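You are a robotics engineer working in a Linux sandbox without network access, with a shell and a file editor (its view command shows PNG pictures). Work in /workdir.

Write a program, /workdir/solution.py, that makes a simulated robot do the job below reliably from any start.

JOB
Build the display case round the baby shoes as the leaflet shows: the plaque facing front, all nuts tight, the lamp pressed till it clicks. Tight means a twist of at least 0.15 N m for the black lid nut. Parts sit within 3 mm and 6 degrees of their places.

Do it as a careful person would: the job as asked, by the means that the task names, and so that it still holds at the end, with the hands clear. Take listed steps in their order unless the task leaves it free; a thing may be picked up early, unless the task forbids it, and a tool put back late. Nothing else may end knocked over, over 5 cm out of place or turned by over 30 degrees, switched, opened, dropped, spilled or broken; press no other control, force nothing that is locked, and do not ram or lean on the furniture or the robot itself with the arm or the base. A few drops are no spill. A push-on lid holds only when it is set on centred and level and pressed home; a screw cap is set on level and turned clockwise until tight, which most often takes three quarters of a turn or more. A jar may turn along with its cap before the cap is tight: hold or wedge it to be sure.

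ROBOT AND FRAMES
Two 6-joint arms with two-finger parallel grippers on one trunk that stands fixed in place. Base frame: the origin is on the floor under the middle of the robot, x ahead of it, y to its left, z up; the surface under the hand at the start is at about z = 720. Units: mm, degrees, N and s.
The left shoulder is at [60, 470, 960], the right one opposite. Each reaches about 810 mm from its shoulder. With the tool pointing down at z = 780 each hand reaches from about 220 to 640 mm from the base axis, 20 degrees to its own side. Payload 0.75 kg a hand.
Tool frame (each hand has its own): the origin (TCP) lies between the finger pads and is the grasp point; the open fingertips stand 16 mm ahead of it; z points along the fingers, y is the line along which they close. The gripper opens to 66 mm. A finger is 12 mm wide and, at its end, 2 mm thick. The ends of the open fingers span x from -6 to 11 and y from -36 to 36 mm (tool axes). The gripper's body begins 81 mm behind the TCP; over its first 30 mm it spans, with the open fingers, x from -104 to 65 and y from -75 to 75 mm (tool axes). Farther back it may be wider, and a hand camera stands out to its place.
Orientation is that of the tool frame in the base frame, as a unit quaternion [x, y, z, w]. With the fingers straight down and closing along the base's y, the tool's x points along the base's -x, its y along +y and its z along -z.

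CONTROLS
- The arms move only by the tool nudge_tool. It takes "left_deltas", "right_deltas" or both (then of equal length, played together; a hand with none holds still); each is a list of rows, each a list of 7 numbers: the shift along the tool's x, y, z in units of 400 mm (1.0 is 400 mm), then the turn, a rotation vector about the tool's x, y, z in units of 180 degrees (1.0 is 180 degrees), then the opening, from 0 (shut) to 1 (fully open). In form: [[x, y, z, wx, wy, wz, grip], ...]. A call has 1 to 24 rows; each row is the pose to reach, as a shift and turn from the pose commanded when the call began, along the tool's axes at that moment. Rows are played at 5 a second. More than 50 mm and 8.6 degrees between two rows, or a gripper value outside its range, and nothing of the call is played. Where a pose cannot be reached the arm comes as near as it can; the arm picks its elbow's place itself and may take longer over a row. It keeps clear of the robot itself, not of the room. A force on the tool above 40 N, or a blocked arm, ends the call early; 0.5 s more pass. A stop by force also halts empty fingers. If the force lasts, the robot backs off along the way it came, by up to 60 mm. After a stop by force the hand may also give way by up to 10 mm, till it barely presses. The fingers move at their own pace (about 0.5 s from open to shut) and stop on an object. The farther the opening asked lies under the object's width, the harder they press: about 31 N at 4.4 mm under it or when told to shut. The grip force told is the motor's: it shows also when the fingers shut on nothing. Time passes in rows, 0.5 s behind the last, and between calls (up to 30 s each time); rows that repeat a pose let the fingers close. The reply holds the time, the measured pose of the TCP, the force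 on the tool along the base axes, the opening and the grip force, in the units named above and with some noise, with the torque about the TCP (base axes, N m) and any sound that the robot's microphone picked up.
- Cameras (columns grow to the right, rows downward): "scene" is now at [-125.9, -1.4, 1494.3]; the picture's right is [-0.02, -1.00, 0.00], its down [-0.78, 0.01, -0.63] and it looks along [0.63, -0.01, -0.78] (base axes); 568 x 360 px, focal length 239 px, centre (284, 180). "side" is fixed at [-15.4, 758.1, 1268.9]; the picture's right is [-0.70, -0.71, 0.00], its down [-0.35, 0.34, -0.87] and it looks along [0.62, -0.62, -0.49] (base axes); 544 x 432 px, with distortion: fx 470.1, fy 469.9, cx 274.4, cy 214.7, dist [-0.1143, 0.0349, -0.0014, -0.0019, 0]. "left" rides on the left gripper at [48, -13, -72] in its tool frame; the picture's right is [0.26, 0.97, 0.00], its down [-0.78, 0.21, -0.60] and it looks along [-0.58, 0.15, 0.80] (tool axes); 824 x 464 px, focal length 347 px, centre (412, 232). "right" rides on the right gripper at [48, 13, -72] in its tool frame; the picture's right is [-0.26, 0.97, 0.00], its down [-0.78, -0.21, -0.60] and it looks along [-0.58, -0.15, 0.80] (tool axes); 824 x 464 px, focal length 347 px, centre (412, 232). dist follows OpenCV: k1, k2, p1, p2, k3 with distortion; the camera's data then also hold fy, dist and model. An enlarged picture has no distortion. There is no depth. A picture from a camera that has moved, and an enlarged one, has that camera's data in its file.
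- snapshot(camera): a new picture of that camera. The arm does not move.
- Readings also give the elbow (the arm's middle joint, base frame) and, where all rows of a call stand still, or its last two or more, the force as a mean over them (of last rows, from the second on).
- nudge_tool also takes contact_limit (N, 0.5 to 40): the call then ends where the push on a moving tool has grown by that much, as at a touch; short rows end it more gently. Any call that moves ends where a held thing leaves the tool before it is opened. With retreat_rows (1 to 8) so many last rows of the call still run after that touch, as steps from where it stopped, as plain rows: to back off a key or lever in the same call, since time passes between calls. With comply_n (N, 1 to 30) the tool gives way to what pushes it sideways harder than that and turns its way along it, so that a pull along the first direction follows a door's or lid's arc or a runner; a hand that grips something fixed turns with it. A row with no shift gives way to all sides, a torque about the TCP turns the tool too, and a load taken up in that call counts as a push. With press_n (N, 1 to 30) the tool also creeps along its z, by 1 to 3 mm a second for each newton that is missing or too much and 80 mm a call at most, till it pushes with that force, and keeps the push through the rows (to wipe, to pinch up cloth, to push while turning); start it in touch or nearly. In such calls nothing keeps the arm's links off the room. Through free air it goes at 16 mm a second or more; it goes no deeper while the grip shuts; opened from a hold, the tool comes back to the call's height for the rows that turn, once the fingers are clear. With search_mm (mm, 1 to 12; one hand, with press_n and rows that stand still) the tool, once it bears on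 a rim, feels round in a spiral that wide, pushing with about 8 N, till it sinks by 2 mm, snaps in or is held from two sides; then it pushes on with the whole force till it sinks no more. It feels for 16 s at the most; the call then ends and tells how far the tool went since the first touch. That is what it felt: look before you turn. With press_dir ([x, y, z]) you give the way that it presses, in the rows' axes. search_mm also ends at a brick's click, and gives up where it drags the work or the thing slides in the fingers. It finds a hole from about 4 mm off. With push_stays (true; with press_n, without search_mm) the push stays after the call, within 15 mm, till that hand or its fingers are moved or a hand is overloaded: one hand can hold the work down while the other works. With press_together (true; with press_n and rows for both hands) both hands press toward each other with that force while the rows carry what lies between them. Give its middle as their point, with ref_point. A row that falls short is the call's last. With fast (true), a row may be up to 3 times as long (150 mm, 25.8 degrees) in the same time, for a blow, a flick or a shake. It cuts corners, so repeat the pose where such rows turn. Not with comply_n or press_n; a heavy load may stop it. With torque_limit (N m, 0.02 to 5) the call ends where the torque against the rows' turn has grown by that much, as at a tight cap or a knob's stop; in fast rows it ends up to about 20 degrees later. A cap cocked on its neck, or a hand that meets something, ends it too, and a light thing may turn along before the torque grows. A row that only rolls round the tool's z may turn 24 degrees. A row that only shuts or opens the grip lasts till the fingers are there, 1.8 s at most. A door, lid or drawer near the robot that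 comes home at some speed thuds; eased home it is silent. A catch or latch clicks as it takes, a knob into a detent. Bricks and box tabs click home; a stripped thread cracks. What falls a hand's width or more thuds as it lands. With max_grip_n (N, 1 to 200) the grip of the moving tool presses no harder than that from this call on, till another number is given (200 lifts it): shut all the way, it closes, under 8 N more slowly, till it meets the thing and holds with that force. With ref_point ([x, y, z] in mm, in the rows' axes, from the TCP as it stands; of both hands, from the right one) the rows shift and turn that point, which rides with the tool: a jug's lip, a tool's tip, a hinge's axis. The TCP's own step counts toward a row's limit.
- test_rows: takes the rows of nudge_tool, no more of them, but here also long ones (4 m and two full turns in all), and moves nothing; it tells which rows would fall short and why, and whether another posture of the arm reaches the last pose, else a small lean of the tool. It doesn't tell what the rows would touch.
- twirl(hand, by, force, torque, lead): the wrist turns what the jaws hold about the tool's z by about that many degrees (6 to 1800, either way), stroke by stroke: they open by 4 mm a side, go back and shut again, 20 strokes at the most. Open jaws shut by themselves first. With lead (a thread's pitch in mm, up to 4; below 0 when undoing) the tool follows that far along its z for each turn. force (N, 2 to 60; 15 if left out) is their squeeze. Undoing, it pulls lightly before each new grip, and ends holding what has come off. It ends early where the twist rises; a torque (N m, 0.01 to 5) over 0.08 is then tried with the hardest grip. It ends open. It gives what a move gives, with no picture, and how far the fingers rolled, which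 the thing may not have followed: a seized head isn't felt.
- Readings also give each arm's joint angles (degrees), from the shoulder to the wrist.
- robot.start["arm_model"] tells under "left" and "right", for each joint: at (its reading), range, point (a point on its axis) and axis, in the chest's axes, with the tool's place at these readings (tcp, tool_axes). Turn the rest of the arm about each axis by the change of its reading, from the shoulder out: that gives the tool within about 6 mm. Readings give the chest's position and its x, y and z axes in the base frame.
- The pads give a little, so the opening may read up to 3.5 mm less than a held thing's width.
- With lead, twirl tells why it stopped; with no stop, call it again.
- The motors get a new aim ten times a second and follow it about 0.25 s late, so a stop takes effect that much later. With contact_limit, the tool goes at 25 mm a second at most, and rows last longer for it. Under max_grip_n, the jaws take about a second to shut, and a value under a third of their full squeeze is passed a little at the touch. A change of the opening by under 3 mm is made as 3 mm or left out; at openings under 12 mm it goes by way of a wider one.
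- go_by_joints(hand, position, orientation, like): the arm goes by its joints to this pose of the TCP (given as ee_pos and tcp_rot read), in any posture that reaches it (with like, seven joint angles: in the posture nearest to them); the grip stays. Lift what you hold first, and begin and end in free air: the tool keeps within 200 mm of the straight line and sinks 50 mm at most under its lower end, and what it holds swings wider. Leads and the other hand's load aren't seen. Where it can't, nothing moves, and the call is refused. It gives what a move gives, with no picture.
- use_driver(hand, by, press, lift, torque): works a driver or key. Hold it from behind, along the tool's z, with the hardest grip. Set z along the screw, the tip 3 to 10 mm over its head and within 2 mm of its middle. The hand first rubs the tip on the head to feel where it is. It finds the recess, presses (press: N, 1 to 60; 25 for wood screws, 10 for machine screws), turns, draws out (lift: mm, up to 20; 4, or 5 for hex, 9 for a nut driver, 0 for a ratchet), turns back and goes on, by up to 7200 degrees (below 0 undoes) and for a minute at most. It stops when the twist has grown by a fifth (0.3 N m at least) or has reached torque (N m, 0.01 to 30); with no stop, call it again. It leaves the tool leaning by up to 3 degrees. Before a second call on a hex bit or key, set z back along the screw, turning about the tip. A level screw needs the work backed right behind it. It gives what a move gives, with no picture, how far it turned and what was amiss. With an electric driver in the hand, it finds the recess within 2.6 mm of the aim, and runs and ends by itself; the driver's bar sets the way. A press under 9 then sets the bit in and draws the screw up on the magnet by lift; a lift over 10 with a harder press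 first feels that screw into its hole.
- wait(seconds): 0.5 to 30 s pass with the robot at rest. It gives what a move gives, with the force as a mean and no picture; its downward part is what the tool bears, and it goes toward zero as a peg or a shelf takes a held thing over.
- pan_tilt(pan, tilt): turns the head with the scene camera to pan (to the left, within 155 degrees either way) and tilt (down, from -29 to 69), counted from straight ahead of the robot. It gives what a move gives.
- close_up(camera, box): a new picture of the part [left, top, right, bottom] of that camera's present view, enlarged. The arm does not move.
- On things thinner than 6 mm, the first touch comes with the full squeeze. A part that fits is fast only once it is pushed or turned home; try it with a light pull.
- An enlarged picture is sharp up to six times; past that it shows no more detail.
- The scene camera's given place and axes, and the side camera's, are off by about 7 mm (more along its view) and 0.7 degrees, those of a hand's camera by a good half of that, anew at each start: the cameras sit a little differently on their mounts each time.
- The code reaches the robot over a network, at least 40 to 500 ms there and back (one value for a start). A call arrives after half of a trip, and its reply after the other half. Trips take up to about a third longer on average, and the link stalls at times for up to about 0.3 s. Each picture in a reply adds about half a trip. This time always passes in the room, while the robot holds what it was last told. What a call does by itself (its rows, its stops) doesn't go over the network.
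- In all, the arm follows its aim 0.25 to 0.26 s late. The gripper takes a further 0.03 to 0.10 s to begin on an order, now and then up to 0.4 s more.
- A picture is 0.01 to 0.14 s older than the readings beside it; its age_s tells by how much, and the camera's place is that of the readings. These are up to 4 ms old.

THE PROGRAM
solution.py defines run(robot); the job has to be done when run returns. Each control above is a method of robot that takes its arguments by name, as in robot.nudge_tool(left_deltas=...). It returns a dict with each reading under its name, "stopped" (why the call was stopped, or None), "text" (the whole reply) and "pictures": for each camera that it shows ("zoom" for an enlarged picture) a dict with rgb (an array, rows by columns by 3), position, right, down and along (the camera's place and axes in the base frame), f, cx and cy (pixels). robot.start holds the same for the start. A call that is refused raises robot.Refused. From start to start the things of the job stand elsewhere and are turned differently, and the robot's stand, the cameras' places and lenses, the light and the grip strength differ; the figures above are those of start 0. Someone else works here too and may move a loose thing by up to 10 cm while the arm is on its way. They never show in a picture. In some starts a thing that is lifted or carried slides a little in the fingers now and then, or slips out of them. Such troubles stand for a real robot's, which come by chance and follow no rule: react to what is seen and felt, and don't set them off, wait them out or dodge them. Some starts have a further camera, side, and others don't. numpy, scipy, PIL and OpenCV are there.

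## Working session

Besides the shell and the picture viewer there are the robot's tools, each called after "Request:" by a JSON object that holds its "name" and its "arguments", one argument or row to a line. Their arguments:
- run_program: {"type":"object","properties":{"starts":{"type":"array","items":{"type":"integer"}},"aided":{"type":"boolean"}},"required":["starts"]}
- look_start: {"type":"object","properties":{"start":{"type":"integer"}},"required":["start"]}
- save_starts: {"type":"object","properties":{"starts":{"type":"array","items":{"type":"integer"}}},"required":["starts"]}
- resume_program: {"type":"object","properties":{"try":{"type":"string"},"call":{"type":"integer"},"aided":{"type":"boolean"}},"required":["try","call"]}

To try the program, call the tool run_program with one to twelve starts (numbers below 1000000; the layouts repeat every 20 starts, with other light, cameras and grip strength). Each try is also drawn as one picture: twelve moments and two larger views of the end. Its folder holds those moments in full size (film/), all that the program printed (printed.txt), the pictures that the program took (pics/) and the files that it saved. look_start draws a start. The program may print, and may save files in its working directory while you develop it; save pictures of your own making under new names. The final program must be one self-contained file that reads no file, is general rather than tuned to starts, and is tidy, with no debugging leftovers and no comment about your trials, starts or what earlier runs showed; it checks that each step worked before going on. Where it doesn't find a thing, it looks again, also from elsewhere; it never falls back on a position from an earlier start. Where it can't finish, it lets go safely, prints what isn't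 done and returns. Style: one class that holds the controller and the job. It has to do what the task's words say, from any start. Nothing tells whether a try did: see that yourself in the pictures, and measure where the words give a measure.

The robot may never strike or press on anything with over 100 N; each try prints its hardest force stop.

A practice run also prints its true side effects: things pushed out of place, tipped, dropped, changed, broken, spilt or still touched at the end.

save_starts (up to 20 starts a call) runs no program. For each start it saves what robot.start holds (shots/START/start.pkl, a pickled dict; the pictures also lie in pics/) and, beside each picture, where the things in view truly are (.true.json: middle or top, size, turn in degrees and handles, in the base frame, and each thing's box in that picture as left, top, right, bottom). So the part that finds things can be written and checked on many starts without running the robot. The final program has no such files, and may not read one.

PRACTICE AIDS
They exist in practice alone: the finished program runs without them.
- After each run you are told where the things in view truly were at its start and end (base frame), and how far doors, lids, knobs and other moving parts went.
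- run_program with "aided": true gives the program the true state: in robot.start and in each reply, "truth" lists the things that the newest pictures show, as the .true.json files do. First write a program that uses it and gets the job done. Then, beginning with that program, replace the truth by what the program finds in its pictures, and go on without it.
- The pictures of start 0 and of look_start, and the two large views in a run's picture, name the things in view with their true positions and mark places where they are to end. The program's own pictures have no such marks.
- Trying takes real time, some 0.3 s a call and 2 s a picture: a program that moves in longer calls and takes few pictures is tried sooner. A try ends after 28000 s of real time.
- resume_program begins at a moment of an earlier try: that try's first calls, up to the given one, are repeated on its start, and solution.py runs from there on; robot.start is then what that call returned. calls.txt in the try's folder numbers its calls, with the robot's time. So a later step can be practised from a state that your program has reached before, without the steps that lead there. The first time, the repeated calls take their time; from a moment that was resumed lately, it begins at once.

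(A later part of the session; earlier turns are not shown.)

```bash
cd /workdir && cut -c1-220 runs/021_start266/log.txt | tail -80
```

```text
[11 t5]      see scene mat ok m0.83 n182 [-1.  -0.   2.8  0.  -0.3 -0. ] sd [0.2 0.3 0.2 0.1 0.  0.1]
[11 t5] found shoe [ -71.8 -235.5  -22. ] [-0.  0.  1.] scene 0.85 49.56
[11 t5] found shoe [   6.  -235.7  -22. ] [-0.  0.  1.] scene 0.84 48.56
[11 t5] found green panel [ 169.9 -269.4  -22.1] [-0. -0.  1.] scene 0.8 47.89
[11 t5] found lid [ 79.6 279.1 -10. ] [ 0. -0.  1.] scene 0.8 129.96
[11 t5] found post [146.6 -90.  -22.1] [0. 0. 1.] scene 0.88 112.25
[11 t5] found post [146.5  29.7 -22.1] [0. 0. 1.] scene 0.86 86.35
[11 t5] found post [146.5 -30.  -22. ] [-0.  0.  1.] scene 0.81 101.55
[11 t5] found post [146.5  90.  -22.1] [-0. -0.  1.] scene 0.78 95.78
[11 t5] found long pane [ 134.7 -269.7  -22. ] [-0.  0.  1.] scene 0.78 74.05
[11 t5] found short pane [  65.7 -269.9  -22.1] [-0.  0.  1.] scene 0.72 74.78
[11 t5] found short pane [ 100.5 -270.   -22.1] [-0.  0.  1.] scene 0.7 73.07
[11 t5] found plaque [   0.2 -364.7  -22.1] [-0.  0.  1.] scene 0.69 74.89
[11 t5] found lamp [-119.1  191.3  -23.3] [-0.5 -0.   0.9] scene 0.93 54.67
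[11 t5] found nut [-69.6 391.4 -22. ] [0. 0. 1.] scene 0.95 33.74
[11 t5] found nut [-69.7 338.5 -22. ] [ 0. -0.  1.] scene 0.95 33.37
[11 t5] found nut [-69.6 232.7 -22. ] [ 0. -0.  1.] scene 0.95 32.77
[11 t5] found nut [-67.6 272.7 -22. ] [0. 0. 1.] scene 0.94 32.79
[11 t5] found cube [ 129.  -403.6  -22. ] [-0.  0.  1.] scene 0.9 37.81
[13 t16]      see left base ok m0.75 n179 [-12.9 -28.2   3.4  -3.5   2.9   1.5] sd [0.2 0.2 0.4 0.1 0.2 0. ]
[15 t19]      see left base ok m0.81 n208 [ 1.2  3.6 -2.  -0.4 -0.4 -0.2] sd [0.  0.1 0.1 0.1 0.1 0. ]
[17 t23]      see left base ok m0.80 n164 [-3.1 -0.6  0.7  0.1  0.7 -0. ] sd [0.1 0.1 0.2 0.1 0.1 0. ]
[20 t30]      see left base ok m0.83 n196 [-0.4  0.4 -0.2  0.3  0.1  0.1] sd [0.1 0.1 0.1 0.1 0.1 0. ]
[20 t30]      see left fingers ok m0.98 n70 [ 0.1  0.2 -1.1  0.3 -0.2  0.4] sd [0.1 0.1 0.2 0.2 0.2 0.2]
[20 t30]      see left fingers ok m0.95 n65 [-0.3  0.1  0.5  0.1  0.  -0.1] sd [0.1 0.1 0.1 0.1 0.1 0.1]
[20 t30]      see left fingers ok m0.91 n65 [-0.1  0.   0.2  0.1  0.1 -0.1] sd [0.1 0.1 0.1 0.2 0.1 0.1]
[20 t30]      see left fingers ok m0.90 n107 [ 0.3 -0.  -0.3  0.3 -0.4  0.8] sd [0.1 0.1 0.3 0.2 0.2 0.3]
[23 t38]      see right base ok m0.87 n180 [-31.1  -4.8  -4.8   3.    4.1   1.2] sd [0.2 0.1 0.4 0.1 0.2 0. ]
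[25 t40]      see right base ok m0.77 n188 [3.  1.1 1.3 0.6 0.4 0.1] sd [0.1 0.1 0.1 0.1 0.1 0. ]
[27 t44]      see right base ok m0.81 n157 [-1.2  0.1  0.6 -0.2  0.4  0.2] sd [0.1 0.1 0.2 0.1 0.1 0.1]
[30 t51]      see right base ok m0.86 n177 [-0.6  2.   1.2  0.2  0.   0.1] sd [0.1 0.1 0.2 0.1 0.1 0. ]
[30 t51]      see right fingers ok m0.97 n68 [ 0.1  0.1  0.5 -0.  -0.1 -0.7] sd [0.1 0.  0.2 0.1 0.2 0.1]
[30 t51]      see right fingers ok m0.97 n63 [-0.2 -0.1  0.3  0.   0.1 -0.3] sd [0.1 0.  0.1 0.1 0.1 0.1]
[30 t51]      see right fingers ok m0.95 n102 [ 0.2 -0.  -0.2 -0.3 -0.2 -0.8] sd [0.1 0.  0.3 0.1 0.1 0.2]
[30 t51]      see right fingers ok m0.89 n63 [-0.1 -0.   0.1 -0.   0.  -0.1] sd [0.1 0.1 0.1 0.1 0.2 0.1]
[30 t51] PLAN shoe [32. 26. -3.] right tilt -20.0 hold [ 0.   0.  15.9] cost 1.56  
[33 t58]      see right shoe ok m0.79 n76 [ 0.4 -4.1 -0.7 -0.8 -0.2  0.1] sd [0.2 0.1 0.4 0.2 0.3 0.1]
[35 t60]      see right shoe ok m0.71 n98 [-0.3 -0.4  0.3 -0.4  0.2 -0. ] sd [0.1 0.1 0.2 0.2 0.2 0.1]
[38 t64]   closed off [-0.6 -1.1 -1.2  0.3 -0.1  0.4] gap 42.6 force 33.0 [0. 0. 0.]
[40 t65]      see right shoe ok m0.58 n123 [-0.3 -0.6  0.3 -1.  -0.4 -0.4] sd [0.1 0.1 0.1 0.1 0.1 0.1]
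[42 t69]      see scene base ok m0.83 n261 [ 1.3 -0.1 -1.6  0.   0.1  0. ] sd [0.2 0.1 0.3 0.1 0.1 0. ]
[42 t69]      see scene shoe ok m0.72 n43 [-0.4  0.6 -0.1  0.  -0.2 -0.1] sd [0.3 1.5 1.7 0.3 0.4 0.3]
[43 t69]      see right base ok m0.86 n139 [ 0.3 -0.  -0.1 -0.  -0.2  0.1] sd [0.1 0.1 0.1 0.1 0.1 0. ]
[43 t69]      see right shoe ok m0.60 n120 [-0.1  0.2  0.2  0.3  0.4  0.2] sd [0.1 0.1 0.1 0.1 0.1 0.1]
[45 t71]      see scene base ok m0.81 n257 [ 1.3 -0.1 -1.7  0.   0.1 -0. ] sd [0.2 0.1 0.3 0.1 0.1 0. ]
[45 t71]      see scene shoe ok m0.71 n43 [-0.1  0.4 -0.2 -0.  -0.1  0.1] sd [0.2 1.4 1.6 0.2 0.2 0.2]
[46 t71]      see right base ok m0.88 n110 [-0.3  0.   0.4 -0.1 -0.2  0. ] sd [0.1 0.1 0.1 0.1 0.1 0. ]
[46 t71]      see right shoe ok m0.60 n120 [0.1 0.1 0.1 0.1 0.1 0.1] sd [0.1 0.1 0.1 0.1 0.1 0.1]
[49 t74]   hop 0 aim [0. 0.] landed [-0.2 -0.9  0.5 -0.  -0.9  0.3] F [-8.5, -7.8, 5.1] grip [ 0.  -0.2 -1.4  0.6 -0.3  0.4]
[50 t75]   lower -2.5 [ 0.2 -0.7 -0.  -0.   0.3 -0.1] F [1.3, -0.1, 8.4]
[50 t75] seated [ 0.2 -0.7 -0.  -0.   0.3 -0.1]
[55 t80]      see scene base ok m0.81 n270 [ 1.1 -0.1 -1.4  0.   0.1 -0. ] sd [0.2 0.1 0.3 0.1 0.1 0. ]
[55 t80]      see scene shoe ok m0.80 n56 [-0.3  1.6 -2.6  0.2 -0.5 -0.2] sd [0.3 1.2 1.4 0.5 0.5 0.4]
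[56 t80]      see right base ok m0.89 n175 [ 0.2  0.2 -0.1  0.1 -0.   0.1] sd [0.  0.1 0.1 0.1 0.1 0. ]
[56 t80]      see right shoe ok m0.80 n94 [-0.1  0.2 -0.9 -0.4  0.1  0.2] sd [0.1 0.1 0.2 0.2 0.2 0.1]
[56 t80] released [ 0.5 -0.  -0.1 -0.5  0.5  0.1]
[56 t80] PLAN shoe [-32.  26.  -3.] right tilt 5.0 hold [ 0.   0.  14.5] cost 1.84  
[59 t87]      see right base ok m0.83 n171 [ 0.1 -0.4  0.2  0.1 -0.2 -0. ] sd [0.1 0.2 0.1 0.1 0.1 0. ]
[59 t87]      see right shoe ok m0.80 n80 [ 0.3 -0.6  0.3  0.3  0.  -0.5] sd [0.3 0.1 0.3 0.2 0.2 0.1]
[61 t88]      see right base ok m0.83 n132 [ 0.8  0.1 -0.2 -0.   0.1 -0. ] sd [0.1 0.3 0.2 0.1 0.1 0.1]
[61 t88]      see right shoe ok m0.70 n99 [ 0.5 -0.1  0.7  0.3 -0.1 -0.1] sd [0.2 0.1 0.2 0.2 0.2 0.1]
[64 t92]   closed off [-0.6 -0.  -0.4 -0.1  0.   0.3] gap 43.2 force 32.6 [0. 0. 0.]
[66 t93]      see right base ok m0.86 n85 [ 0.1  0.  -0.5 -0.   0.1  0. ] sd [0.1 0.3 0.1 0.1 0.1 0.1]
[66 t93]      see right shoe ok m0.56 n119 [ 0.3 -0.1  0.8 -0.5 -0.3  0.5] sd [0.1 0.1 0.1 0.2 0.1 0.1]
[67 t95] DROP shoe [ 471.2 -269.8  796.1] [-0.3  0.   0.9]
[68 t96] SETBACK dropped on purpose
[77 t101]      see scene base ok m0.85 n194 [ 0.9 -0.1 -1.3  0.   0.1 -0. ] sd [0.4 0.1 0.5 0.1 0.1 0.1]
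[77 t101] found shoe [  16.5 -234.7  -21.9] [-0.  0.  1.] scene 0.82 48.75
[77 t101] SETBACK no shoe is found within reach
[84 t101]      see scene base ok m0.86 n194 [ 0.8 -0.1 -1.1  0.   0.1 -0. ] sd [0.4 0.1 0.5 0.1 0.1 0.1]
[84 t101] found shoe [  16.5 -234.7  -21.9] [-0.  0.  1.] scene 0.82 48.69
[84 t101] SETBACK no shoe is found within reach
[91 t101]      see scene base ok m0.86 n194 [ 0.8 -0.1 -1.1  0.   0.1  0. ] sd [0.4 0.1 0.5 0.1 0.1 0.1]
[91 t101] found shoe [  16.5 -234.7  -21.9] [-0.  0.  1.] scene 0.82 48.72
[91 t101] SETBACK no shoe is found within reach
[98 t101]      see scene base ok m0.86 n194 [ 0.8 -0.1 -1.   0.   0.1  0. ] sd [0.4 0.1 0.5 0.1 0.1 0.1]
[98 t101] found shoe [  16.5 -234.8  -21.8] [-0.  0.  1.] scene 0.82 48.78
[98 t101] SETBACK no shoe is found within reach
[98 t101] FAIL no shoe is found within reach
[98 t101] END cpu 17.1
```

```bash
cd /workdir && cat src/a_geom.py src/c_arm.py src/e_parts.py
```

```text
"""Builds the display case round the baby shoes.

Every part, arm joint and camera is a node of one tree of frames. A Kalman filter corrects these frames
whenever a thing's edge model is fitted to a picture, and the last millimetres are found by touch.
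"""
import functools
import itertools
from types import SimpleNamespace as Record

import cv2
import numpy as np
from scipy.spatial import ConvexHull
from scipy.spatial.transform import Rotation

X, Y, Z = np.eye(3)
DEG = np.pi / 180


# ---------------------------------------------------------------- frames

def frame(position=(0, 0, 0), turn=None):
    """A 4x4 pose from a position and a rotation matrix or rotation vector."""
    pose = np.eye(4)
    pose[:3, 3] = position
    if turn is not None:
        turn = np.asarray(turn, float)
        pose[:3, :3] = turn if turn.ndim == 2 else cv2.Rodrigues(turn)[0]
    return pose


def shift(x=0.0, y=0.0, z=0.0):
    return frame((x, y, z))


def spin(axis, degrees):
    return frame(turn=np.asarray(axis) * degrees * DEG)


def inverse(pose):
    back = pose[:3, :3].T
    return frame(-back @ pose[:3, 3], back)


def apply(pose, points):
    return np.asarray(points, float) @ pose[:3, :3].T + pose[:3, 3]


def nudged(pose, step):
    """The pose shifted by step[:3] (mm) and turned by step[3:] (degrees) in its own axes."""
    return pose @ frame(step[:3], np.asarray(step[3:]) * DEG)


def step_between(a, b):
    """The step with which nudged() leads from pose a to pose b."""
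    change = inverse(a) @ b
    return np.r_[change[:3, 3], Rotation.from_matrix(change[:3, :3]).as_rotvec() / DEG]


def carried_over(pose):
    """The matrix that turns a small step of this pose into the same motion of the frame it is given in."""
    (x, y, z), turn = pose[:3, 3] * DEG, pose[:3, :3]
    rates = np.zeros((6, 6))
    rates[:3, :3] = rates[3:, 3:] = turn
    rates[:3, 3:] = np.array([[0, -z, y], [z, 0, -x], [-y, x, 0]]) @ turn
    return rates


def unit(vector):
    vector = np.asarray(vector, float)
    return vector / np.maximum(np.linalg.norm(vector, axis=-1, keepdims=True), 1e-9)


def angle_between(a, b):
    return np.arccos(np.clip(unit(a) @ unit(b), -1, 1)) / DEG


def yaw_of(pose):
    return np.arctan2(pose[1, 0] - pose[0, 1], pose[0, 0] + pose[1, 1]) / DEG


def node(parent, pose, **more):
    """A frame in the tree: pose is given in the parent's frame, and a joint may turn the frame on from there."""
    return Record(parent=parent, pose=pose, turn=np.eye(4), slot=None, **more)


def where(item):
    return np.eye(4) if item is None else where(item.parent) @ item.pose @ item.turn


def chain(item):
    """The nodes from the root to this one, each with its pose before its joint."""
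    if item is None:
        return []
    above = chain(item.parent)
    return above + [(item, above[-1][1] @ item.parent.turn @ item.pose if above else item.pose)]


# ---------------------------------------------------------------- solids

NOTHING = np.zeros((0, 8, 3))


def wedge(foot, head):
    """The eight corners of a solid between two level rectangles, each given as (x, x, y, y, z)."""
    return np.array([[[x, y, level[4]] for level in (foot, head) for y in level[2:4] for x in level[:2]]], float)


def block(size, x=0.0, y=0.0, low=0.0):
    """A box that stands on the height low."""
    plan = (x - size[0] / 2, x + size[0] / 2, y - size[1] / 2, y + size[1] / 2)
    return wedge(plan + (low,), plan + (low + size[2],))


def face_normals(solids):
    faces = np.array([[0, 2, 6, 4], [0, 1, 5, 4], [0, 1, 3, 2], [1, 3, 7, 5], [2, 3, 7, 6], [4, 5, 7, 6]])
    corners = solids[:, faces]
    return unit(np.cross(corners[:, :, 2] - corners[:, :, 0], corners[:, :, 3] - corners[:, :, 1]))


def clearance(some, others, most=15.0):
    """The least gap between two sets of solids (below 0 where they overlap), or most if it is wider."""
    apart = np.maximum(some.min(1)[:, None] - others.max(1), others.min(1) - some.max(1)[:, None]).max(2)
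    first, second = np.nonzero(apart < most)
    if len(first) == 0:
        return most
    a, b = face_normals(some)[first], face_normals(others)[second]
    skew = unit(np.cross(a[:, :, None], b[:, None, :3]).reshape(len(a), -1, 3))
    axes = np.concatenate([a, b, skew], 1).transpose(0, 2, 1)
    along_a, along_b = some[first] @ axes, others[second] @ axes
    gaps = np.maximum(along_a.min(1) - along_b.max(1), along_b.min(1) - along_a.max(1))
    return min(most, np.where(np.linalg.norm(axes, axis=1) > 0.5, gaps, -np.inf).max(1).min())


def hidden(points, solids):
    """Which points the solids hide from an eye at the origin."""
    if len(solids) == 0 or len(points) == 0:
        return np.zeros(len(points), bool)
    normals = face_normals(solids)
    extents = solids @ normals.transpose(0, 2, 1)
    along = (points - 0.8 * unit(points)) @ normals.reshape(-1, 3).T
    along = np.where(np.abs(along) < 1e-9, 1e-9, along).reshape(len(points), -1, 6)
    first, second = extents.min(1) / along, extents.max(1) / along
    enter, leave = np.minimum(first, second).max(2), np.maximum(first, second).min(2)
    return np.any((enter < leave) & (enter < 1) & (enter > 0), 1)


# ---------------------------------------------------------------- arm and gripper

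UPPER_ARM, FOREARM, WRIST_TO_TCP, REACH = np.array([60.0, 0.0, 300.0]), 300.0, 199.7, 594.0
LINKS = [shift(), shift(), frame(UPPER_ARM), shift(z=200), shift(z=FOREARM - 200), shift(z=70), shift(z=WRIST_TO_TCP - 70)]
JOINT_AXES = [Z, Y, Y, Z, Y, Z]
JOINT_RANGES = np.array([[-170, 170], [-100, 67], [25, 155], [-165, 165], [12, 121], [-168, 168]])
# How far each joint's seat, and last the tool's, may lie from its drawing (mm and degrees).
SEAT_ERRORS = np.array([[12, 12, 6, 0.4, 0.4, 2.5], [1, 1, 1, 0.2, 1.2, 0.2], [0.6, 0.6, 1, 0.2, 1.2, 0.2],
                        [0.7, 0.7, 0.7, 0.2, 0.3, 3.0], [0.7, 0.7, 0.7, 0.2, 2.5, 0.2], [0.7, 0.7, 0.5, 0.2, 0.2, 3.5],
                        [0.6, 0.6, 0.6, 0.3, 0.3, 0.3]])
# What is left of the tool's error beyond these, and changes from one posture to the next.
POSTURE_ERROR = np.array([0.7, 0.7, 0.7, 0.2, 0.2, 0.2])
# How far friction lets each joint trail its aim (degrees).
FRICTION_BAND = np.array([0.24, 0.65, 0.42, 0.13, 0.08, 0.24])
# How firmly each joint's motor holds its aim (N m a degree).
STIFFNESS = np.array([1.2, 4.1, 3.9, 1.0, 2.4, 0.25])
DOWN, OPEN, STROKE_ROWS = spin(Y, 180), 66.0, 20
PAD = np.array([3.5, 0.0, 11.0])
HAND_BODY = np.vstack([wedge((-33, 33, -76, 76, -112), (-33, 33, -76, 76, -80)),
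                       wedge((-106, 0, -26, 26, -172), (-106, 0, -26, 26, -100)),
                       wedge((-35, 35, -32, 32, -235), (-35, 35, -32, 32, -112))])


def forward(shoulder, joints):
    """The tool's pose, as the arm reads it, at these joint angles (degrees)."""
    pose = frame(shoulder)
    for link, axis, angle in zip(LINKS, JOINT_AXES, joints):
        pose = pose @ link @ spin(axis, angle)
    return pose @ LINKS[6]


def wrist_of(pose):
    return pose[..., :3, 3] - pose[..., :3, 2] * WRIST_TO_TCP


def backward(shoulder, pose):
    """The joint angles, elbow up, for one tool pose or many; beyond reach the arm is stretched towards it."""
    x, y, z = (wrist_of(pose) - shoulder).T
    upper, crank = np.linalg.norm(UPPER_ARM), np.arctan2(UPPER_ARM[0], UPPER_ARM[2])
    bend = np.arccos(np.clip((x * x + y * y + z * z - upper ** 2 - FOREARM ** 2) / (2 * upper * FOREARM), -1, 1))
    heading = np.arctan2(y, x)
    lean = np.arctan2(np.hypot(x, y), z) - np.arctan2(FOREARM * np.sin(bend), upper + FOREARM * np.cos(bend))
    forearm = Rotation.from_euler('ZY', np.array([heading, lean + bend]).T).as_matrix()
    rest = np.swapaxes(forearm, -1, -2) @ pose[..., :3, :3]
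    return np.array([heading, lean - crank, bend + crank, np.arctan2(rest[..., 1, 2], rest[..., 0, 2]),
                     np.arccos(np.clip(rest[..., 2, 2], -1, 1)), np.arctan2(rest[..., 2, 1], -rest[..., 2, 0])]).T / DEG


def sag(joints):
    """How far the arm's weight bends each joint (degrees)."""
    upper, fore, twist, wrist = np.array([joints[1] + 11.3, joints[1] + joints[2], joints[3], joints[4]]) * DEG
    hand = np.sin(fore) * np.cos(wrist) + np.cos(fore) * np.sin(wrist) * np.cos(twist)
    beyond_elbow = np.sin(fore) + 0.3 * hand
    return np.array([0, 0.65 * (np.sin(upper) + beyond_elbow), 0.63 * beyond_elbow, 0, 0.23 * hand, 0])


def hand_solids(gap, side):
    """The gripper at this opening, in the tool's frame; side is where its camera sits along y."""
    inner, middle = gap / 2, 13 * side
    finger = np.vstack([wedge((-21.5, 21.5, inner + 3, inner + 25, -40), (-2.5, 10, inner, inner + 2, 16.3)),
                        wedge((-24, 24, inner + 4, inner + 25, -80), (-29, 29, inner + 3, inner + 25.5, -40))])
    camera = wedge((33, 69, middle - 13, middle + 13, -98), (43, 69, middle - 13, middle + 13, -67))
    return np.vstack([finger, finger * [1, -1, 1], camera, HAND_BODY])


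def finger_edges(gap):
    """The fingers' outline as the hand's camera sees it."""
    rows = []
    for side in (1, -1):
        corners = np.array([[7.5, 0.04, 16.1], [-1.04, -0.11, 16.1], [9.1, 0.32, 16.1], [20.43, 24.84, -40], [-20.88, 5.37, -40]])
        near, far, outer, outer_root, far_root = (corners + [0, gap / 2, 0]) * [1, side, 1]
        for start, end, first, last, facing in ((outer, outer_root, 0.03, 0.7, side), (far, far_root, 0.03, 0.9, -side),
                                                (near, far, 0.1, 0.9, -side)):
            rows.append(edges([start + (end - start) * first], [start + (end - start) * last], facing * Y, facing * Y, DARK, ALWAYS, DARK))
    return np.vstack(rows)


# ---------------------------------------------------------------- the kit

TABLE, MAT_HEIGHT, BASE_HEIGHT, MAT_SIZE = 720.0, 10.0, 22.0, np.array([291.0, 829.5])
RODS = [(70, -105), (70, 105), (-70, -105), (-70, 105)]
ROD_TOP, POST_TOP, LID_THICKNESS, RING_TOP = 92.0, 76.5, 5.0, 17.0
ROOF = POST_TOP + LID_THICKNESS
MIRROR = np.array([1, -1, 1])


def kind(name, model, solids, period, grain=2.5, stand=None, **more):
    """A kind of thing. Its frame lies in the middle of its foot, and it looks the same after a turn by period.

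    It is searched for by its mark and known by its portrait, which includes the stand that it is delivered in;
    raised is its foot's height over the mat there, and faint the least contrast of its edges.
    A fit has to match better than sure to find it, and better than good to follow it.
    holds are the points where the pads may take it, turns and tilts the hand's directions, width what the pads then span.
    feet are the points that have to find an opening, within play.
    One that tumbles is small enough to stand anywhere, and one that topples may lie on its side after a fall.
    """
    portrait, solids = model if stand is None else np.vstack([model, stand]), np.vstack(solids)
    usual = dict(portrait=portrait, mark=portrait, stand_solids=NOTHING, raised=0.0, faint=4.0, good=0.45, sure=0.58, clear=False,
                 pane=False, tumbles=False, topples=False, turns=(0, 180), tilts=range(-55, 56, 5), grasps=None,
                 feet=[(0, 0, 0)], play=0.7)
    return Record(name=name, model=model, solids=solids, period=period, grain=grain, height=solids[..., 2].max(initial=0),
                  **{**usual, **more})


def base_kind():
    """The base's frame lies in the middle of its top. Its hollows are kept by their middles, since parts come to cover them."""
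    side = np.array([[0, -45.0], [17.1, -33.6], [24.1, -16.2], [27.05, 10.9], [20.1, 75.6], [15.6, 86.2], [0, 96.7]])
    sole = np.vstack([side, side[-2:0:-1] * [-1, 1]])
    hollows = {(x, 26): rim(sole + [x, 0], 0, DARK) for x in (32, -32)}
    hollows[28, -71], hollows[-36, -71] = rim(rectangle(25.6, 25.6, 28, -71), 0), rim(rectangle(5.2, 41.2, -36, -71), 0, BRIGHT)
    body = [prism(rectangle(170, 240), -BASE_HEIGHT, 0, REDDISH)[:8]]
    for x, y in RODS:
        hollows[x, y] = np.vstack([rim(rectangle(21.2, 21.2, x, y), 0), prism(circle(2.7, x, y), 5, 76)[48:]])
        body.append(prism(circle(3, x, y), 79, 90)[48:])
    solids = [block((170, 240, BASE_HEIGHT), low=-BASE_HEIGHT)] + [block((3.5, 3.5, ROD_TOP), x, y) for x, y in RODS]
    return kind('base', np.vstack(body + list(hollows.values())), solids, 360, 6.0, raised=BASE_HEIGHT, body=body, hollows=hollows)


def shoe_kind():
    skin = np.array([[-64, 0, 10], [-62, 11, 12], [-51, 18.5, 13], [-23, 19.3, 9], [25.7, 23.8, 11], [41, 22.1, 12],
                     [53.5, 17.2, 13], [62.3, 8.8, 16], [65.1, 0, 16.5], [-63.1, 0, 45.5], [-59.7, 8.2, 45.2], [-50, 15, 39.4],
                     [-24.7, 15.8, 37.4], [-8.5, 14.3, 40.7], [39, 18.5, 23.6], [54.3, 10.8, 23.6]])
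    collar = np.array([[-14.8, 0, 44.6], [-11.9, 10.1, 43.3], [-23.1, 12.8, 37.8], [-36.1, 13.2, 35.4], [-49.1, 11.2, 40.5],
                       [-56.9, 6, 44.4], [-59.5, 0, 45]])
    badge = np.array([[-15.5, 19.1, 12.9], [9, 21.6, 13.6], [14.3, 20.7, 25.6], [16.8, 15.1, 33.1], [-7, 14.7, 41.2],
                      [-14.1, 19.7, 20.5], [-15.5, 19.1, 12.9]])
    outward = unit([0, 1, 0.3])
    model = [rounded(np.vstack([skin, skin[skin[:, 1] > 0] * MIRROR]), BRIGHT),
             border(np.vstack([collar, (collar * MIRROR)[-2::-1]]), Z, DARK),
             border(badge[::-1], outward, DARK), border(badge * MIRROR, outward * MIRROR, DARK)]
    solids = [block((128, 45, 23)), wedge((-64, 40, -21, 21, 23), (-63, -5, -14, 14, 45))]
    return kind('shoe', np.vstack(model), solids, 360, 4.0, holds=[(x, 0, 14) for x in (0, -15, 15, -30, 30, -42, 42)], width=43.0, good=0.35,
                feet=[(60, 0, 0), (-60, 0, 0)], play=1.5)


def post_kind():
    quarter = np.array([(10, 2.75), (10, 10), (2.75, 10), (2.75, 5.8), (-2.75, 5.8)])
    outline = np.vstack([quarter @ np.linalg.matrix_power([[0, 1], [-1, 0]], k) for k in range(4)])
    model = [prism(outline, 0, 81, weight=2.5)[:20], rim(circle(3.6, sides=12), 81, BRIGHT, 2.5), prism(rectangle(20, 20), 0, 81)[4:]]
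    for out in (X, Y, -X, -Y):
        for across in (2.75, -2.75):
            ends = 10 * out + across * np.cross(Z, out) + np.outer([0, 81], Z)
            model.append(border(ends[::int(np.sign(across))], out, DARK))
    return kind('post', np.vstack(model), [block((20, 20, 81))], 90, 2.0, holds=[(0, 0, 55), (0, 0, 70)],
                turns=range(0, 360, 45), tilts=range(-55, 91, 5), width=20.0, topples=True)


def pane_kind(name, length, tone=None):
    """A clear pane is searched for by its rack, the other one by its tone. Seen edge on, a pane shows its profile."""
    blocks, outline = [(x, y) for y in (-6, 6) for x in (-45, 45)], rectangle(length, 4)
    if tone is None:
        rack = np.vstack([prism(rectangle(13, 8, x, y), 0, 17, YELLOWISH)[:4] for x, y in blocks])
        model, profile = (prism(outline, 0, 75, ANY, shows, crease=ANY) for shows in (TINTED, ALWAYS))
        looks = dict(grain=3.0, portrait=np.vstack([profile, rack]), mark=rack, faint=2.0, good=0.3, clear=True)
    else:
        model = profile = prism(outline, 0, 75, crease=ANY)
        looks = dict(grain=5.0, **dict.fromkeys(('mark', 'portrait'), prism(outline, 0, 75, tone, crease=ANY)))
    holds = [(x, 0, z) for z in (57, 66) for x in (0, -15, 15, -30, 30, -45, 45, -60, 60) if abs(x) < length / 2 - 15]
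    return kind(name, model, [block((length, 4, 75))], 180, pane=True, profile=profile, holds=holds, width=4.0,
                stand_solids=np.vstack([block((13, 8, 17), x, y) for x, y in blocks]), **looks)


def lid_kind():
    ring = [prism(circle(23.9, sides=32), LID_THICKNESS, RING_TOP, BRIGHT, weight=2.0)[:32],
            rim(circle(19.4, sides=32), RING_TOP, BRIGHT, 2.0)]
    plate = [prism(rectangle(170, 240), 0, LID_THICKNESS, ANY, ALWAYS, crease=ANY)[:8]]
    holes = [patch(circle(4.2, x, y, 12), z, ANY) for x, y in RODS for z in (0, LID_THICKNESS)]
    return kind('lid', np.vstack(ring + plate + holes), [block((170, 240, LID_THICKNESS)), block((40, 40, RING_TOP))], 180, 2.0,
                faint=2.0, clear=True, good=0.3, raised=12.0, stand_solids=block((130, 150, 12), low=-12), mark=np.vstack(ring),
                holds=[(0, 0, 12.5)], turns=range(0, 360, 15), width=47.8, tilts=range(-35, 36, 5),
                feet=[(x, y, 0) for x, y in RODS], play=1.1)


def nut_kind():
    """Seen from straight above, the nut's top may shine as bright as the mat."""
    body, bore = prism(circle(10.87), 0, 11, DARK), circle(3.2, sides=12)
    model, portrait = [prism(circle(10.87), 0, 11)[:24], body[24:], rim(bore, 11, BRIGHT, 2.5)], np.vstack([body, rim(bore, 11, BRIGHT)])
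    return kind('nut', np.vstack(model), [block((19, 19, 11))], 0, portrait=portrait, mark=portrait, faint=2.5, good=0.43, sure=0.78,
                holds=[(0, 0, 7.5)], turns=range(0, 360, 15), width=21.5, tumbles=True, topples=True)


BASE, SHOE, POST, LID, NUT = base_kind(), shoe_kind(), post_kind(), lid_kind(), nut_kind()
MAT = kind('mat', patch(rectangle(*MAT_SIZE), 0, -YELLOWISH), [block((*MAT_SIZE, MAT_HEIGHT), low=-MAT_HEIGHT)], 180, good=0.3)
SHORT_PANE, LONG_PANE, PANEL = pane_kind('short pane', 127), pane_kind('long pane', 197), pane_kind('green panel', 197, GREENISH)
PLAQUE = kind('plaque', prism(rectangle(40, 4), 0, 32, YELLOWISH), [block((40, 4, 32))], 360, 2.0,
              stand=prism(rectangle(54, 24), 0, 8, YELLOWISH)[:8], stand_solids=block((54, 24, 8)),
              holds=[(x, 0, 21) for x in (0, -10, 10)], width=4.0)
CUBE = kind('cube', prism(rectangle(23.7, 23.7), 0, 23.9, REDDISH), [block((24, 24, 24))], 90, holds=[(0, 0, 17)],
            turns=range(0, 360, 90), width=24.0, tumbles=True)
LAMP = kind('lamp', np.vstack([prism(circle(19.2), 0, 21, BRIGHT), patch(circle(6, sides=12), 23.3, DARK, 2.0)]),
            [block((34, 34, 23.3))], 0, 3.0, holds=[(0, 0, 17)], turns=np.arange(0, 360, 7.5), width=38.2, good=0.4, sure=0.72,
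            tumbles=True, topples=True)
KIT = [(SHOE, 2), (PANEL, 1), (LID, 1), (POST, 4), (LONG_PANE, 1), (SHORT_PANE, 2), (PLAQUE, 1), (LAMP, 1), (NUT, 4), (CUBE, 1)]
TABLE_TOP = block((2000, 3000, 30), 1190, low=TABLE - 30)
TRUNK = np.vstack([block((336, 1200, 333), low=500)] + [block((150, 150, 500), 60, y, 500) for y in (470, -470)])
CASE = block((170, 240, ROOF))
LEAFLET = wedge((205, 400, -240, 400, -30), (330, 400, -240, 400, 240))


def place(sort, x, y, z, yaw, *mouths, proud=0.0):
    """Where a part belongs in the base's frame; at the heights mouths over that seat it has to find an opening.

    It stands proud of the seat until it is screwed or pressed home; rest is what is left of that.
    """
    seats = np.array([shift(x, y, z) @ spin(Z, yaw + turn) for turn in range(0, 360, sort.period or 15)])
    return Record(kind=sort, seats=seats, mouths=mouths, depth=max(mouths, default=0), proud=proud, rest=proud, turned=0.0,
                  guides=[], thing=None, done=False)


def leaflet_steps():
    """The places to be filled, step by step; a place's guides are those whose parts form its opening."""
    posts = [place(POST, x, y, -5.2, 0, ROD_TOP + 3.2, 4.3) for x, y in RODS]
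    panes = [place(sort, x, y, 0, yaw, POST_TOP) for sort, x, y, yaw in
             ((PANEL, 70, 0, 90), (SHORT_PANE, 0, 105, 0), (SHORT_PANE, 0, -105, 0), (LONG_PANE, -70, 0, 90))]
    for pane in panes:
        pane.guides = sorted(posts, key=lambda post: np.linalg.norm(post.seats[0, :2, 3] - pane.seats[0, :2, 3]))[:2]
    lid, nuts = place(LID, 0, 0, POST_TOP, 0, ROD_TOP - POST_TOP), [place(NUT, x, y, ROOF, 0, ROD_TOP - ROOF, proud=4) for x, y in RODS]
    lamp = place(LAMP, 0, 0, ROOF, 0, RING_TOP - LID_THICKNESS, proud=3)
    lamp.guides = [lid]
    return [[place(SHOE, x, 26, -3, -90, 4) for x in (32, -32)],
            [place(PLAQUE, -36, -71, -8, -90, 8), place(CUBE, 28, -71, -8, 0, 8)],
            posts, panes, [lid], nuts, [lamp]]


def grasp_at(hold, turn, tilt):
    """The tool's pose with the pads on this point; a tilted hand holds a little higher, to keep its tips off the floor."""
    rise = 5.3 * np.cos(tilt * DEG) + 6.5 * np.sin(abs(tilt) * DEG) - 5.3
    return frame(np.asarray(hold) + rise * Z) @ spin(Z, turn) @ spin(Y, -tilt) @ DOWN @ frame(-PAD)


def grasps_of(sort):
    """The tool poses, in the thing's frame, at which the hand may take it, and what speaks against each."""
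    if sort.grasps is None:
        choices = list(itertools.product(np.array(sort.holds, float), sort.turns, sort.tilts))
        costs = [np.sum((hold - sort.holds[0]) ** 2) / 1400 + (sort is POST and turn % 90 > 0 or sort.pane and hold[2] > 60)
                 for hold, turn, _ in choices]
        sort.grasps = np.array([grasp_at(*choice) for choice in choices]), np.array(costs)
    return sort.grasps


def awkwardness(poses):
    """What speaks against a tilted hand, the more so if its camera is underneath."""
    tilt, dip = np.arccos(np.clip(-poses[..., 2, 2], -1, 1)) / DEG, np.arcsin(np.clip(-poses[..., 2, 0], 0, 1)) / DEG
    return (tilt / 40) ** 2 + dip / 80


def least_gap(sort):
    """The least opening that the fingers read with such a thing between them."""
    return max(sort.width * 0.75 - 3.5, 0.8)
```

```bash
cd /workdir && cat src/f_filter.py
```

```text
# ---------------------------------------------------------------- the robot at work

class DisplayCase:
    """The controller and the job."""

    def __init__(self, robot):
        self.robot = robot
        self.nodes, self.doubt = [], np.zeros((0, 0))
        self.things, self.lost, self.stands, self.mirages = [], [], [], []
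        self.base = self.mat = self.head = self.area = self.intent = None
        self.clicks = 0
        self.arms = [self.new_arm('left', 1), self.new_arm('right', -1)]
        self.steps = leaflet_steps()

    def new_arm(self, name, side):
        arm = Record(name=name, side=side, shoulder=np.array([60.0, 470.0 * side, 960.0]), seats=[], joints=None, held=None,
                     command=None, in_step=False, opening=OPEN, trim=np.zeros((2, 6)), parked=False, watched=[], shunned=[])
        for link, errors in zip([frame(arm.shoulder)] + LINKS[1:], SEAT_ERRORS):
            arm.seats.append(self.admit(node(arm.seats[-1] if arm.seats else None, link), errors))
        arm.tool = self.admit(node(arm.seats[-1], shift()), POSTURE_ERROR)
        arm.grip = self.admit(node(arm.tool, frame(PAD)), np.zeros(6))
        self.take_readings(arm, self.robot.start)
        view = as_view(self.robot.start['pictures'][name])
        mount = inverse(forward(arm.shoulder, arm.joints)) @ view.pose
        arm.camera = self.admit(node(arm.tool, mount, name=name, lens=view), [3, 3, 4, 0.4, 0.4, 0.4])
        return arm

    # ------------------------------------------------------------ the filter

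    def admit(self, item, errors):
        """Takes a node into the filter, or starts it anew, with these standard errors."""
        if item.slot is None:
            item.slot = slice(len(self.doubt), len(self.doubt) + 6)
            self.nodes.append(item)
            self.doubt = np.pad(self.doubt, (0, 6))
        self.doubt[item.slot] = self.doubt[:, item.slot] = 0
        self.loosen(item, errors)
        return item

    def loosen(self, item, errors):
        self.doubt[item.slot, item.slot] += np.diag(np.square(errors))

    def slopes(self, camera, thing):
        """How the thing's pose, as the camera sees it, follows the errors of all nodes."""
        slopes, to_thing = np.zeros((6, len(self.doubt))), inverse(where(thing))
        for sign, end in ((1, thing), (-1, camera)):
            for item, pose in chain(end):
                if item.slot is not None:
                    slopes[:, item.slot] += sign * carried_over(to_thing @ pose)
        return slopes

    def sight(self, view, thing, model=None):
        """Fits a thing to a picture, starting from what the filter expects."""
        sort, to_camera = thing.kind, inverse(where(view.camera))
        start, slopes = to_camera @ where(thing), self.slopes(view.camera, thing)
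        ray = inverse(start)[:3, 3]
        edge_on = model is None and sort.pane and abs(unit(ray)[1]) < 0.3
        model = sort.profile if edge_on else sort.model if model is None else model
        roughness = 0.35 / np.ptp(model[:, :3], axis=0).max()
        blind = np.array([edge_on, False, edge_on, False, edge_on, sort.period == 0])
        slopes[blind] = 0
        prior = slopes @ self.doubt @ slopes.T + np.diag(np.where(blind, 1.0, [0.15] * 3 + [roughness / DEG] * 3)) ** 2
        prior[:3, :3] += np.outer(ray, ray) * roughness ** 2
        solids = np.vstack([self.obstacles(thing, opaque=True)]
                           + [self.arm_solids(arm, arm.camera is not view.camera) for arm in self.arms if thing.parent is not arm.tool])
        fit = fit_edges(view, model, start, prior, apply(to_camera, solids), sort.faint)
        fit.slopes, fit.prior, fit.good = slopes, prior, fit.match > (0.5 if edge_on else sort.good) and fit.support > 8
        return fit

    def gain(self, fit):
        return self.doubt @ fit.slopes.T @ np.linalg.inv(fit.prior)

    def believe(self, fit):
        gain = self.gain(fit)
        change = gain @ fit.step
        self.doubt += np.diag((0.03 * change) ** 2) - gain @ (fit.prior - fit.doubt) @ gain.T
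        self.doubt = (self.doubt + self.doubt.T) / 2
        for item in self.nodes:
            item.pose = nudged(item.pose, change[item.slot])

    def observe(self, view, thing, loose=None, errors=None, model=None):
        """Corrects the filter by a thing in a picture; tells whether it was there.

        The node loose may have shifted by about errors, which is believed only where it fits the picture clearly better.
        """
        fit = self.sight(view, thing, model)
        if loose is not None and fit.match < 0.8:
            before = self.doubt.copy()
            self.loosen(loose, errors)
            other = self.sight(view, thing, model)
            if other.good and other.match > fit.match + 0.12 and other.support > fit.support + 2:
                fit = other
            else:
                self.doubt = before
        if fit.good:
            self.believe(fit)
        return fit.good

    # ------------------------------------------------------------ what stands in the room

    def obstacles(self, without=None, opaque=False):
        """The solids of all things but one; with opaque only those that can hide something."""
        solids = [NOTHING]
        for thing in self.things:
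            if thing is not without and not (opaque and (thing.kind.clear or thing is self.mat)):
                solids.append(apply(where(thing), thing.kind.solids))
        if not opaque:
            solids += self.stands + [TABLE_TOP, TRUNK, apply(where(self.base), LEAFLET)]
        return np.vstack(solids)

    def arm_solids(self, arm, whole):
        solids = apply(where(arm.tool), hand_solids(arm.gap, -arm.side))
        forearm = apply(where(arm.seats[2]), block((70, 70, FOREARM + 60), low=-30))
        return np.vstack([solids, forearm]) if whole else solids[:4]

    def snapshot(self, camera, box=None):
        reply = self.robot.snapshot(camera=camera.name) if box is None else self.robot.close_up(camera=camera.name, box=box)
        view = as_view(reply['pictures'][camera.name if box is None else 'zoom'])
        view.camera = camera
        return view

    def close_up(self, camera, *things):
        """A camera's enlarged picture of these things."""
        corners = np.vstack([apply(where(thing), thing.kind.solids) for thing in things]).reshape(-1, 3)
        pixels = project(camera.lens, apply(inverse(where(camera)), corners))
        size = np.array(camera.lens.image.shape[1::-1], float)
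        tile = size * np.clip(np.max((np.ptp(pixels, axis=0) + 8) / size), 1 / 6, 1)
        corner = np.clip((pixels.min(0) + pixels.max(0) - tile) / 2, 0, size - tile)
        return self.snapshot(camera, np.r_[corner, corner + tile].tolist())

    def turn_head(self, pan):
        self.robot.pan_tilt(pan=pan, tilt=52)
        head = node(None, shift(), name='scene')
        head.lens = self.snapshot(head)
        head.pose = head.lens.pose
        self.head = self.admit(head, [7, 7, 10, 0.7, 0.7, 0.7])

    def overview(self):
        """A fine picture of the whole table from the head, with the arms out of the way."""
        for arm in self.arms:
            self.park(arm)
        whole = self.snapshot(self.head)
        size = np.array(whole.image.shape[1::-1], float)
        tile = size * whole.f / 1000
        corners = np.clip(pixels_of(whole, [[215, 640, TABLE], [215, -640, TABLE], [720, 0, TABLE + 90]]), 1, size - 1)
        low, high = corners.min(0), corners.max(0)
        starts = [np.linspace(low[k], high[k] - tile[k], int(np.ceil((high[k] - low[k]) / tile[k]))) for k in (0, 1)]
        view = mosaic(whole, [self.snapshot(self.head, np.r_[corner, corner + tile].tolist()) for corner in itertools.product(*starts)])
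        view.camera = self.head
        return view

    def placed(self, sort=None):
        return [spot for step in self.steps for spot in step if spot.thing is not None and (sort is None or spot.kind is sort)]

    def see_case(self, view):
        """Corrects the filter by the base and its posts; the head, which sees all of it, tells whether it has been pushed."""
        filled = {tuple(spot.seats[0, :2, 3]) for spot in self.placed()}
        model = np.vstack(BASE.body + [rows for middle, rows in BASE.hollows.items() if middle not in filled])
        if view.camera is self.head:
            return self.observe(view, self.base, self.base, [4, 4, 0, 0, 0, 2], model)
        return any([self.observe(view, self.base, model=model)] + [self.observe(view, spot.thing) for spot in self.placed(POST)])

    def check(self, view, things):
        """Corrects the filter by a picture; tells for each thing whether it was there."""
        self.see_case(view)
        holders = {id(arm.held): arm for arm in self.arms}
        return np.array([self.observe(view, thing, holders[id(thing)].grip, [3.5, 0, 3.5, 0, 7, 0]) if id(thing) in holders
                         else self.observe(view, thing, thing if thing.parent is None else None, [4, 4, 2.5, 2, 2, 6])
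                         for thing in things], bool)

    def look(self, arm, *things):
        return self.check(self.snapshot(arm.camera), things)

    def study(self, arm, *things):
        """Looks at things on or over the base with the watching hand, the head and the working hand."""
        seen = [self.check(self.close_up(other.camera, *other.watched), things) for other in self.arms if other.watched]
        return np.any(seen + [self.check(self.close_up(self.head, self.base, *things), things), self.look(arm, *things)], 0)

    def picture_of(self, points, sides):
        """A picture of these points from the hand that can see them best from one of these sides, or None."""
        stand = self.vantage(self.arms, points, sides)
        if stand is None:
            return None
        self.make_way(stand.arm)
        stand.arm.opening = OPEN
        self.travel(stand.arm, stand.pose)
        return self.snapshot(stand.arm.camera)

    def still_there(self, thing):
        """Looks at a thing once more: with the head while the arms are out of the way, and then with a hand from the side."""
        for arm in self.arms:
            self.park(arm)
        if self.check(self.close_up(self.head, self.base, thing), [thing])[0]:
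            return True
        at = where(thing)
        view = self.picture_of(apply(at, thing.kind.solids[0]), [Z + at[:3, 1], Z - at[:3, 1]])
        return view is not None and self.check(view, [thing])[0]

    # ------------------------------------------------------------ finding things

    def standing(self):
        solids = [apply(where(thing), thing.kind.solids) for thing in self.things if thing is not self.mat]
        return np.vstack(solids + [apply(where(self.base), LEAFLET)])

    def has_room(self, thing):
        """Whether a thing could stand there beside those that are known."""
        return clearance(apply(where(thing), thing.kind.solids), self.standing()) > -1

    def margins(self, pose):
        """How far within the mat's edges a place lies, along the mat's x and y."""
        return MAT_SIZE / 2 - np.abs(apply(inverse(where(self.mat)), pose[:3, 3])[:2])

    def levels(self, pose, eye, half):
        """The poses, on the mat or beside it, of a thing with its middle this high that the eye takes to be on the mat at this pose."""
        ray, margin = pose[:3, 3] + half * Z - eye, self.margins(pose).min()
        return [shift(*(ray * drop / -ray[2])) @ pose for drop, possible in ((0, margin > -8), (MAT_HEIGHT, margin < -4)) if possible]

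    def stances(self, sort, pose, eye):
        """How a thing may truly stand that looks from the eye as if it stood upright on the mat at this pose."""
        half, margins, mat = sort.height / 2, self.margins(pose), where(self.mat)
        stances = [(level @ spin(Z, turn), [5, 5, 0.4, 0.3, 0.3, 4])
                   for level in self.levels(pose, eye, half) for turn in (range(0, 180, 12) if sort is LID else [0])]
        if sort.tumbles and -sort.width - 6 < margins.min() < 10:
            ray, across = pose[:3, 3] + half * Z - eye, mat[:3, margins.argmin()]
            rim_axis = np.cross(Z, across) * np.sign((pose - mat)[:3, 3] @ across)
            for lean, upright in itertools.product((20, 38), (pose, mat)):
                height = TABLE + sort.width / 2 * np.sin(lean * DEG) + half * np.cos(lean * DEG)
                middle = frame(eye + ray * (height - eye[2]) / ray[2], (spin(rim_axis, lean) @ upright)[:3, :3])
                stances.append((middle @ shift(z=-half), [4, 4, 2, 7, 7, 7]))
        return stances

    def candidates(self, view, sort, area, count, fallen):
        """Lists of poses, each with its errors, at which things of a kind may stand; the likelier lists come first."""
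        period = {'lid': 0, 'plaque': 180}.get(sort.name, sort.period)
        stride = min(15.0, 2.4 * sort.grain / np.ptp(sort.mark[:, :2], axis=0).max() / DEG)
        base = where(self.base)
        square, every = (np.arange(0, max(period, 1), step) + yaw_of(base) for step in (90, stride))
        for yaws in [every] if len(every) < 8 else [square, every]:
            poses = likely_poses(view, sort.mark, sort.grain, area, TABLE + MAT_HEIGHT + sort.raised, yaws, count, self.standing())
            yield [stance for pose in poses for stance in self.stances(sort, pose, view.pose[:3, 3])]
        top = np.array([np.maximum(area[0], base[:2, 3] - [80, 115]), np.minimum(area[1], base[:2, 3] + [80, 115])])
        if sort.tumbles and np.all(top[1] - top[0] > 20):
            poses = likely_poses(view, sort.mark, sort.grain, top, base[2, 3] + ROOF * len(self.placed(LID)), every, count)
            yield [(pose, [5, 5, 1, 0.3, 0.3, 4]) for pose in poses]
        if sort.topples and fallen:
            lying = shift(z=sort.width / 2) @ spin(Y, 90) @ shift(z=-sort.height / 2)
            yaws = np.arange(0, 360 if sort is LAMP else 180, min(15.0, 2.4 * sort.grain / sort.height / DEG))
            poses = likely_poses(view, moved(sort.mark, lying), sort.grain, area, TABLE + MAT_HEIGHT, yaws, count, self.standing())
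            yield [(level @ lying, [0.4, 5, 5, 5, 0.3, 0.3]) for pose in poses for level in self.levels(pose, view.pose[:3, 3], sort.width / 2)]

    def find(self, view, sort, area):
        """Looks in a picture for the lost things of a kind; where a hand has reached for one in vain, it has to show plainly."""
        missing = [thing for thing in self.lost if thing.kind is sort]
        mirages, fallen = [point for name, point in self.mirages if name == sort.name], any(thing.known for thing in missing)
        view.pose = where(view.camera)

        def fitted(pose, errors):
            missing[0].pose = pose
            if not self.has_room(missing[0]):
                return None
            fit = self.sight(view, self.admit(missing[0], errors), sort.portrait)
            fit.found = nudged(pose, self.gain(fit)[missing[0].slot] @ fit.step)
            doubted = any(np.linalg.norm(fit.found[:3, 3] - point) < 12 for point in mirages)
            return fit if fit.match > (0.85 if doubted else sort.sure) and fit.support > 12 else None

        for stances in self.candidates(view, sort, area, 2 * len(missing) + (4 if sort.width > 30 else 10), fallen):
            fits = [(fit, errors) for pose, errors in stances if (fit := fitted(pose, errors))]
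            for first, errors in sorted(fits, key=lambda entry: -entry[0].match):
                facing_away = sort is PLAQUE and (inverse(first.found) @ where(self.head))[1, 3] > 0
                if fit := fitted(first.found @ spin(Z, 180 * facing_away), errors):
                    self.believe(fit)
                    self.enter(missing.pop(0))
                    self.note('found', sort.name, self.on_base(self.things[-1])[:3, 3], where(self.things[-1])[:3, 2], view.camera.name, fit.match, fit.support)
                    if not missing:
                        return

    def enter(self, thing):
        """Counts a found thing among the known ones; a pane that has fallen back into its rack may have slid along it."""
        self.lost = [other for other in self.lost if other is not thing]
        self.things.append(thing)
        self.stands.append(apply(where(thing), thing.kind.stand_solids))
        thing.known, thing.askew = True, thing.known and thing.kind.pane
        self.loosen(thing, [12 * thing.askew, 0, 0, 0, 0, 0])

    def find_lost(self, view, area):
        for sort, _ in KIT:
            if any(thing.kind is sort for thing in self.lost):
                self.find(view, sort, area)

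    def lose(self, thing):
        """Strikes a thing from the known ones, so that it is searched for."""
        thing.parent, thing.pose = None, where(thing)
        thing.last, thing.sought = thing.pose[:2, 3], False
        self.things = [other for other in self.things if other is not thing]
        self.lost.append(thing)

    def search(self):
        """Looks for the lost things with the head, and then with the hands, outwards from where they were last."""
        view = self.overview()
        self.see_case(view)
        self.find_lost(view, self.area)
        low, high = self.area
        points = [np.array([x, y]) for x in np.linspace(low[0] + 70, high[0] - 70, 3) for y in np.linspace(low[1] + 70, high[1] - 70, 7)]
        while self.lost and points:
            points.sort(key=lambda point: min(np.linalg.norm(point - thing.last) for thing in self.lost))
            point = points.pop(0)
            view = self.picture_of(np.c_[point + rectangle(120, 120), np.full(4, TABLE + 20)], [Z])
            if view is not None:
                self.see_case(view)
                self.find_lost(view, [np.maximum(point - 100, low), np.minimum(point + 100, high)])
        for thing in self.lost:
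            thing.sought, self.mirages = True, []

    def find_base(self, view):
        self.base, fits = node(None, shift(), kind=BASE), []
        view.pose = where(view.camera)
        for pose in likely_poses(view, BASE.model, BASE.grain, [(250, -350), (700, 350)], TABLE + MAT_HEIGHT + BASE_HEIGHT,
                                 np.arange(0, 360, 6), 3):
            self.base.pose = pose
            fits.append((self.sight(view, self.admit(self.base, [8, 8, 0.1, 0.03, 0.03, 4])), pose))
        fit, self.base.pose = max(fits, key=lambda entry: entry[0].match)
        if fit.good:
            self.believe(fit)
            self.things.append(self.base)
        else:
            self.base = None
        return fit.good

    def survey(self):
        """Finds the base, the mat and the parts that the head can see."""
        for pan in (0, 10, -10):
            self.turn_head(pan)
            view = self.overview()
            if self.find_base(view):
                break
        else:
            raise RuntimeError('the base is not in sight')
        self.mat = self.admit(node(None, where(self.base) @ shift(33.5, 0, -BASE_HEIGHT), kind=MAT), [6, 6, 0.1, 0.03, 0.03, 1])
        self.observe(view, self.mat)
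        self.things.append(self.mat)
        corners = apply(where(self.mat), MAT.solids[0])[:, :2]
        self.area = np.array([np.maximum(corners.min(0) - [45, 110], [195, -680]), corners.max(0) + [40, 110]])
        for sort, count in KIT:
            for _ in range(count):
                self.lose(node(None, shift(self.area[0, 0]), kind=sort, known=False))
        self.find_lost(view, self.area)
```

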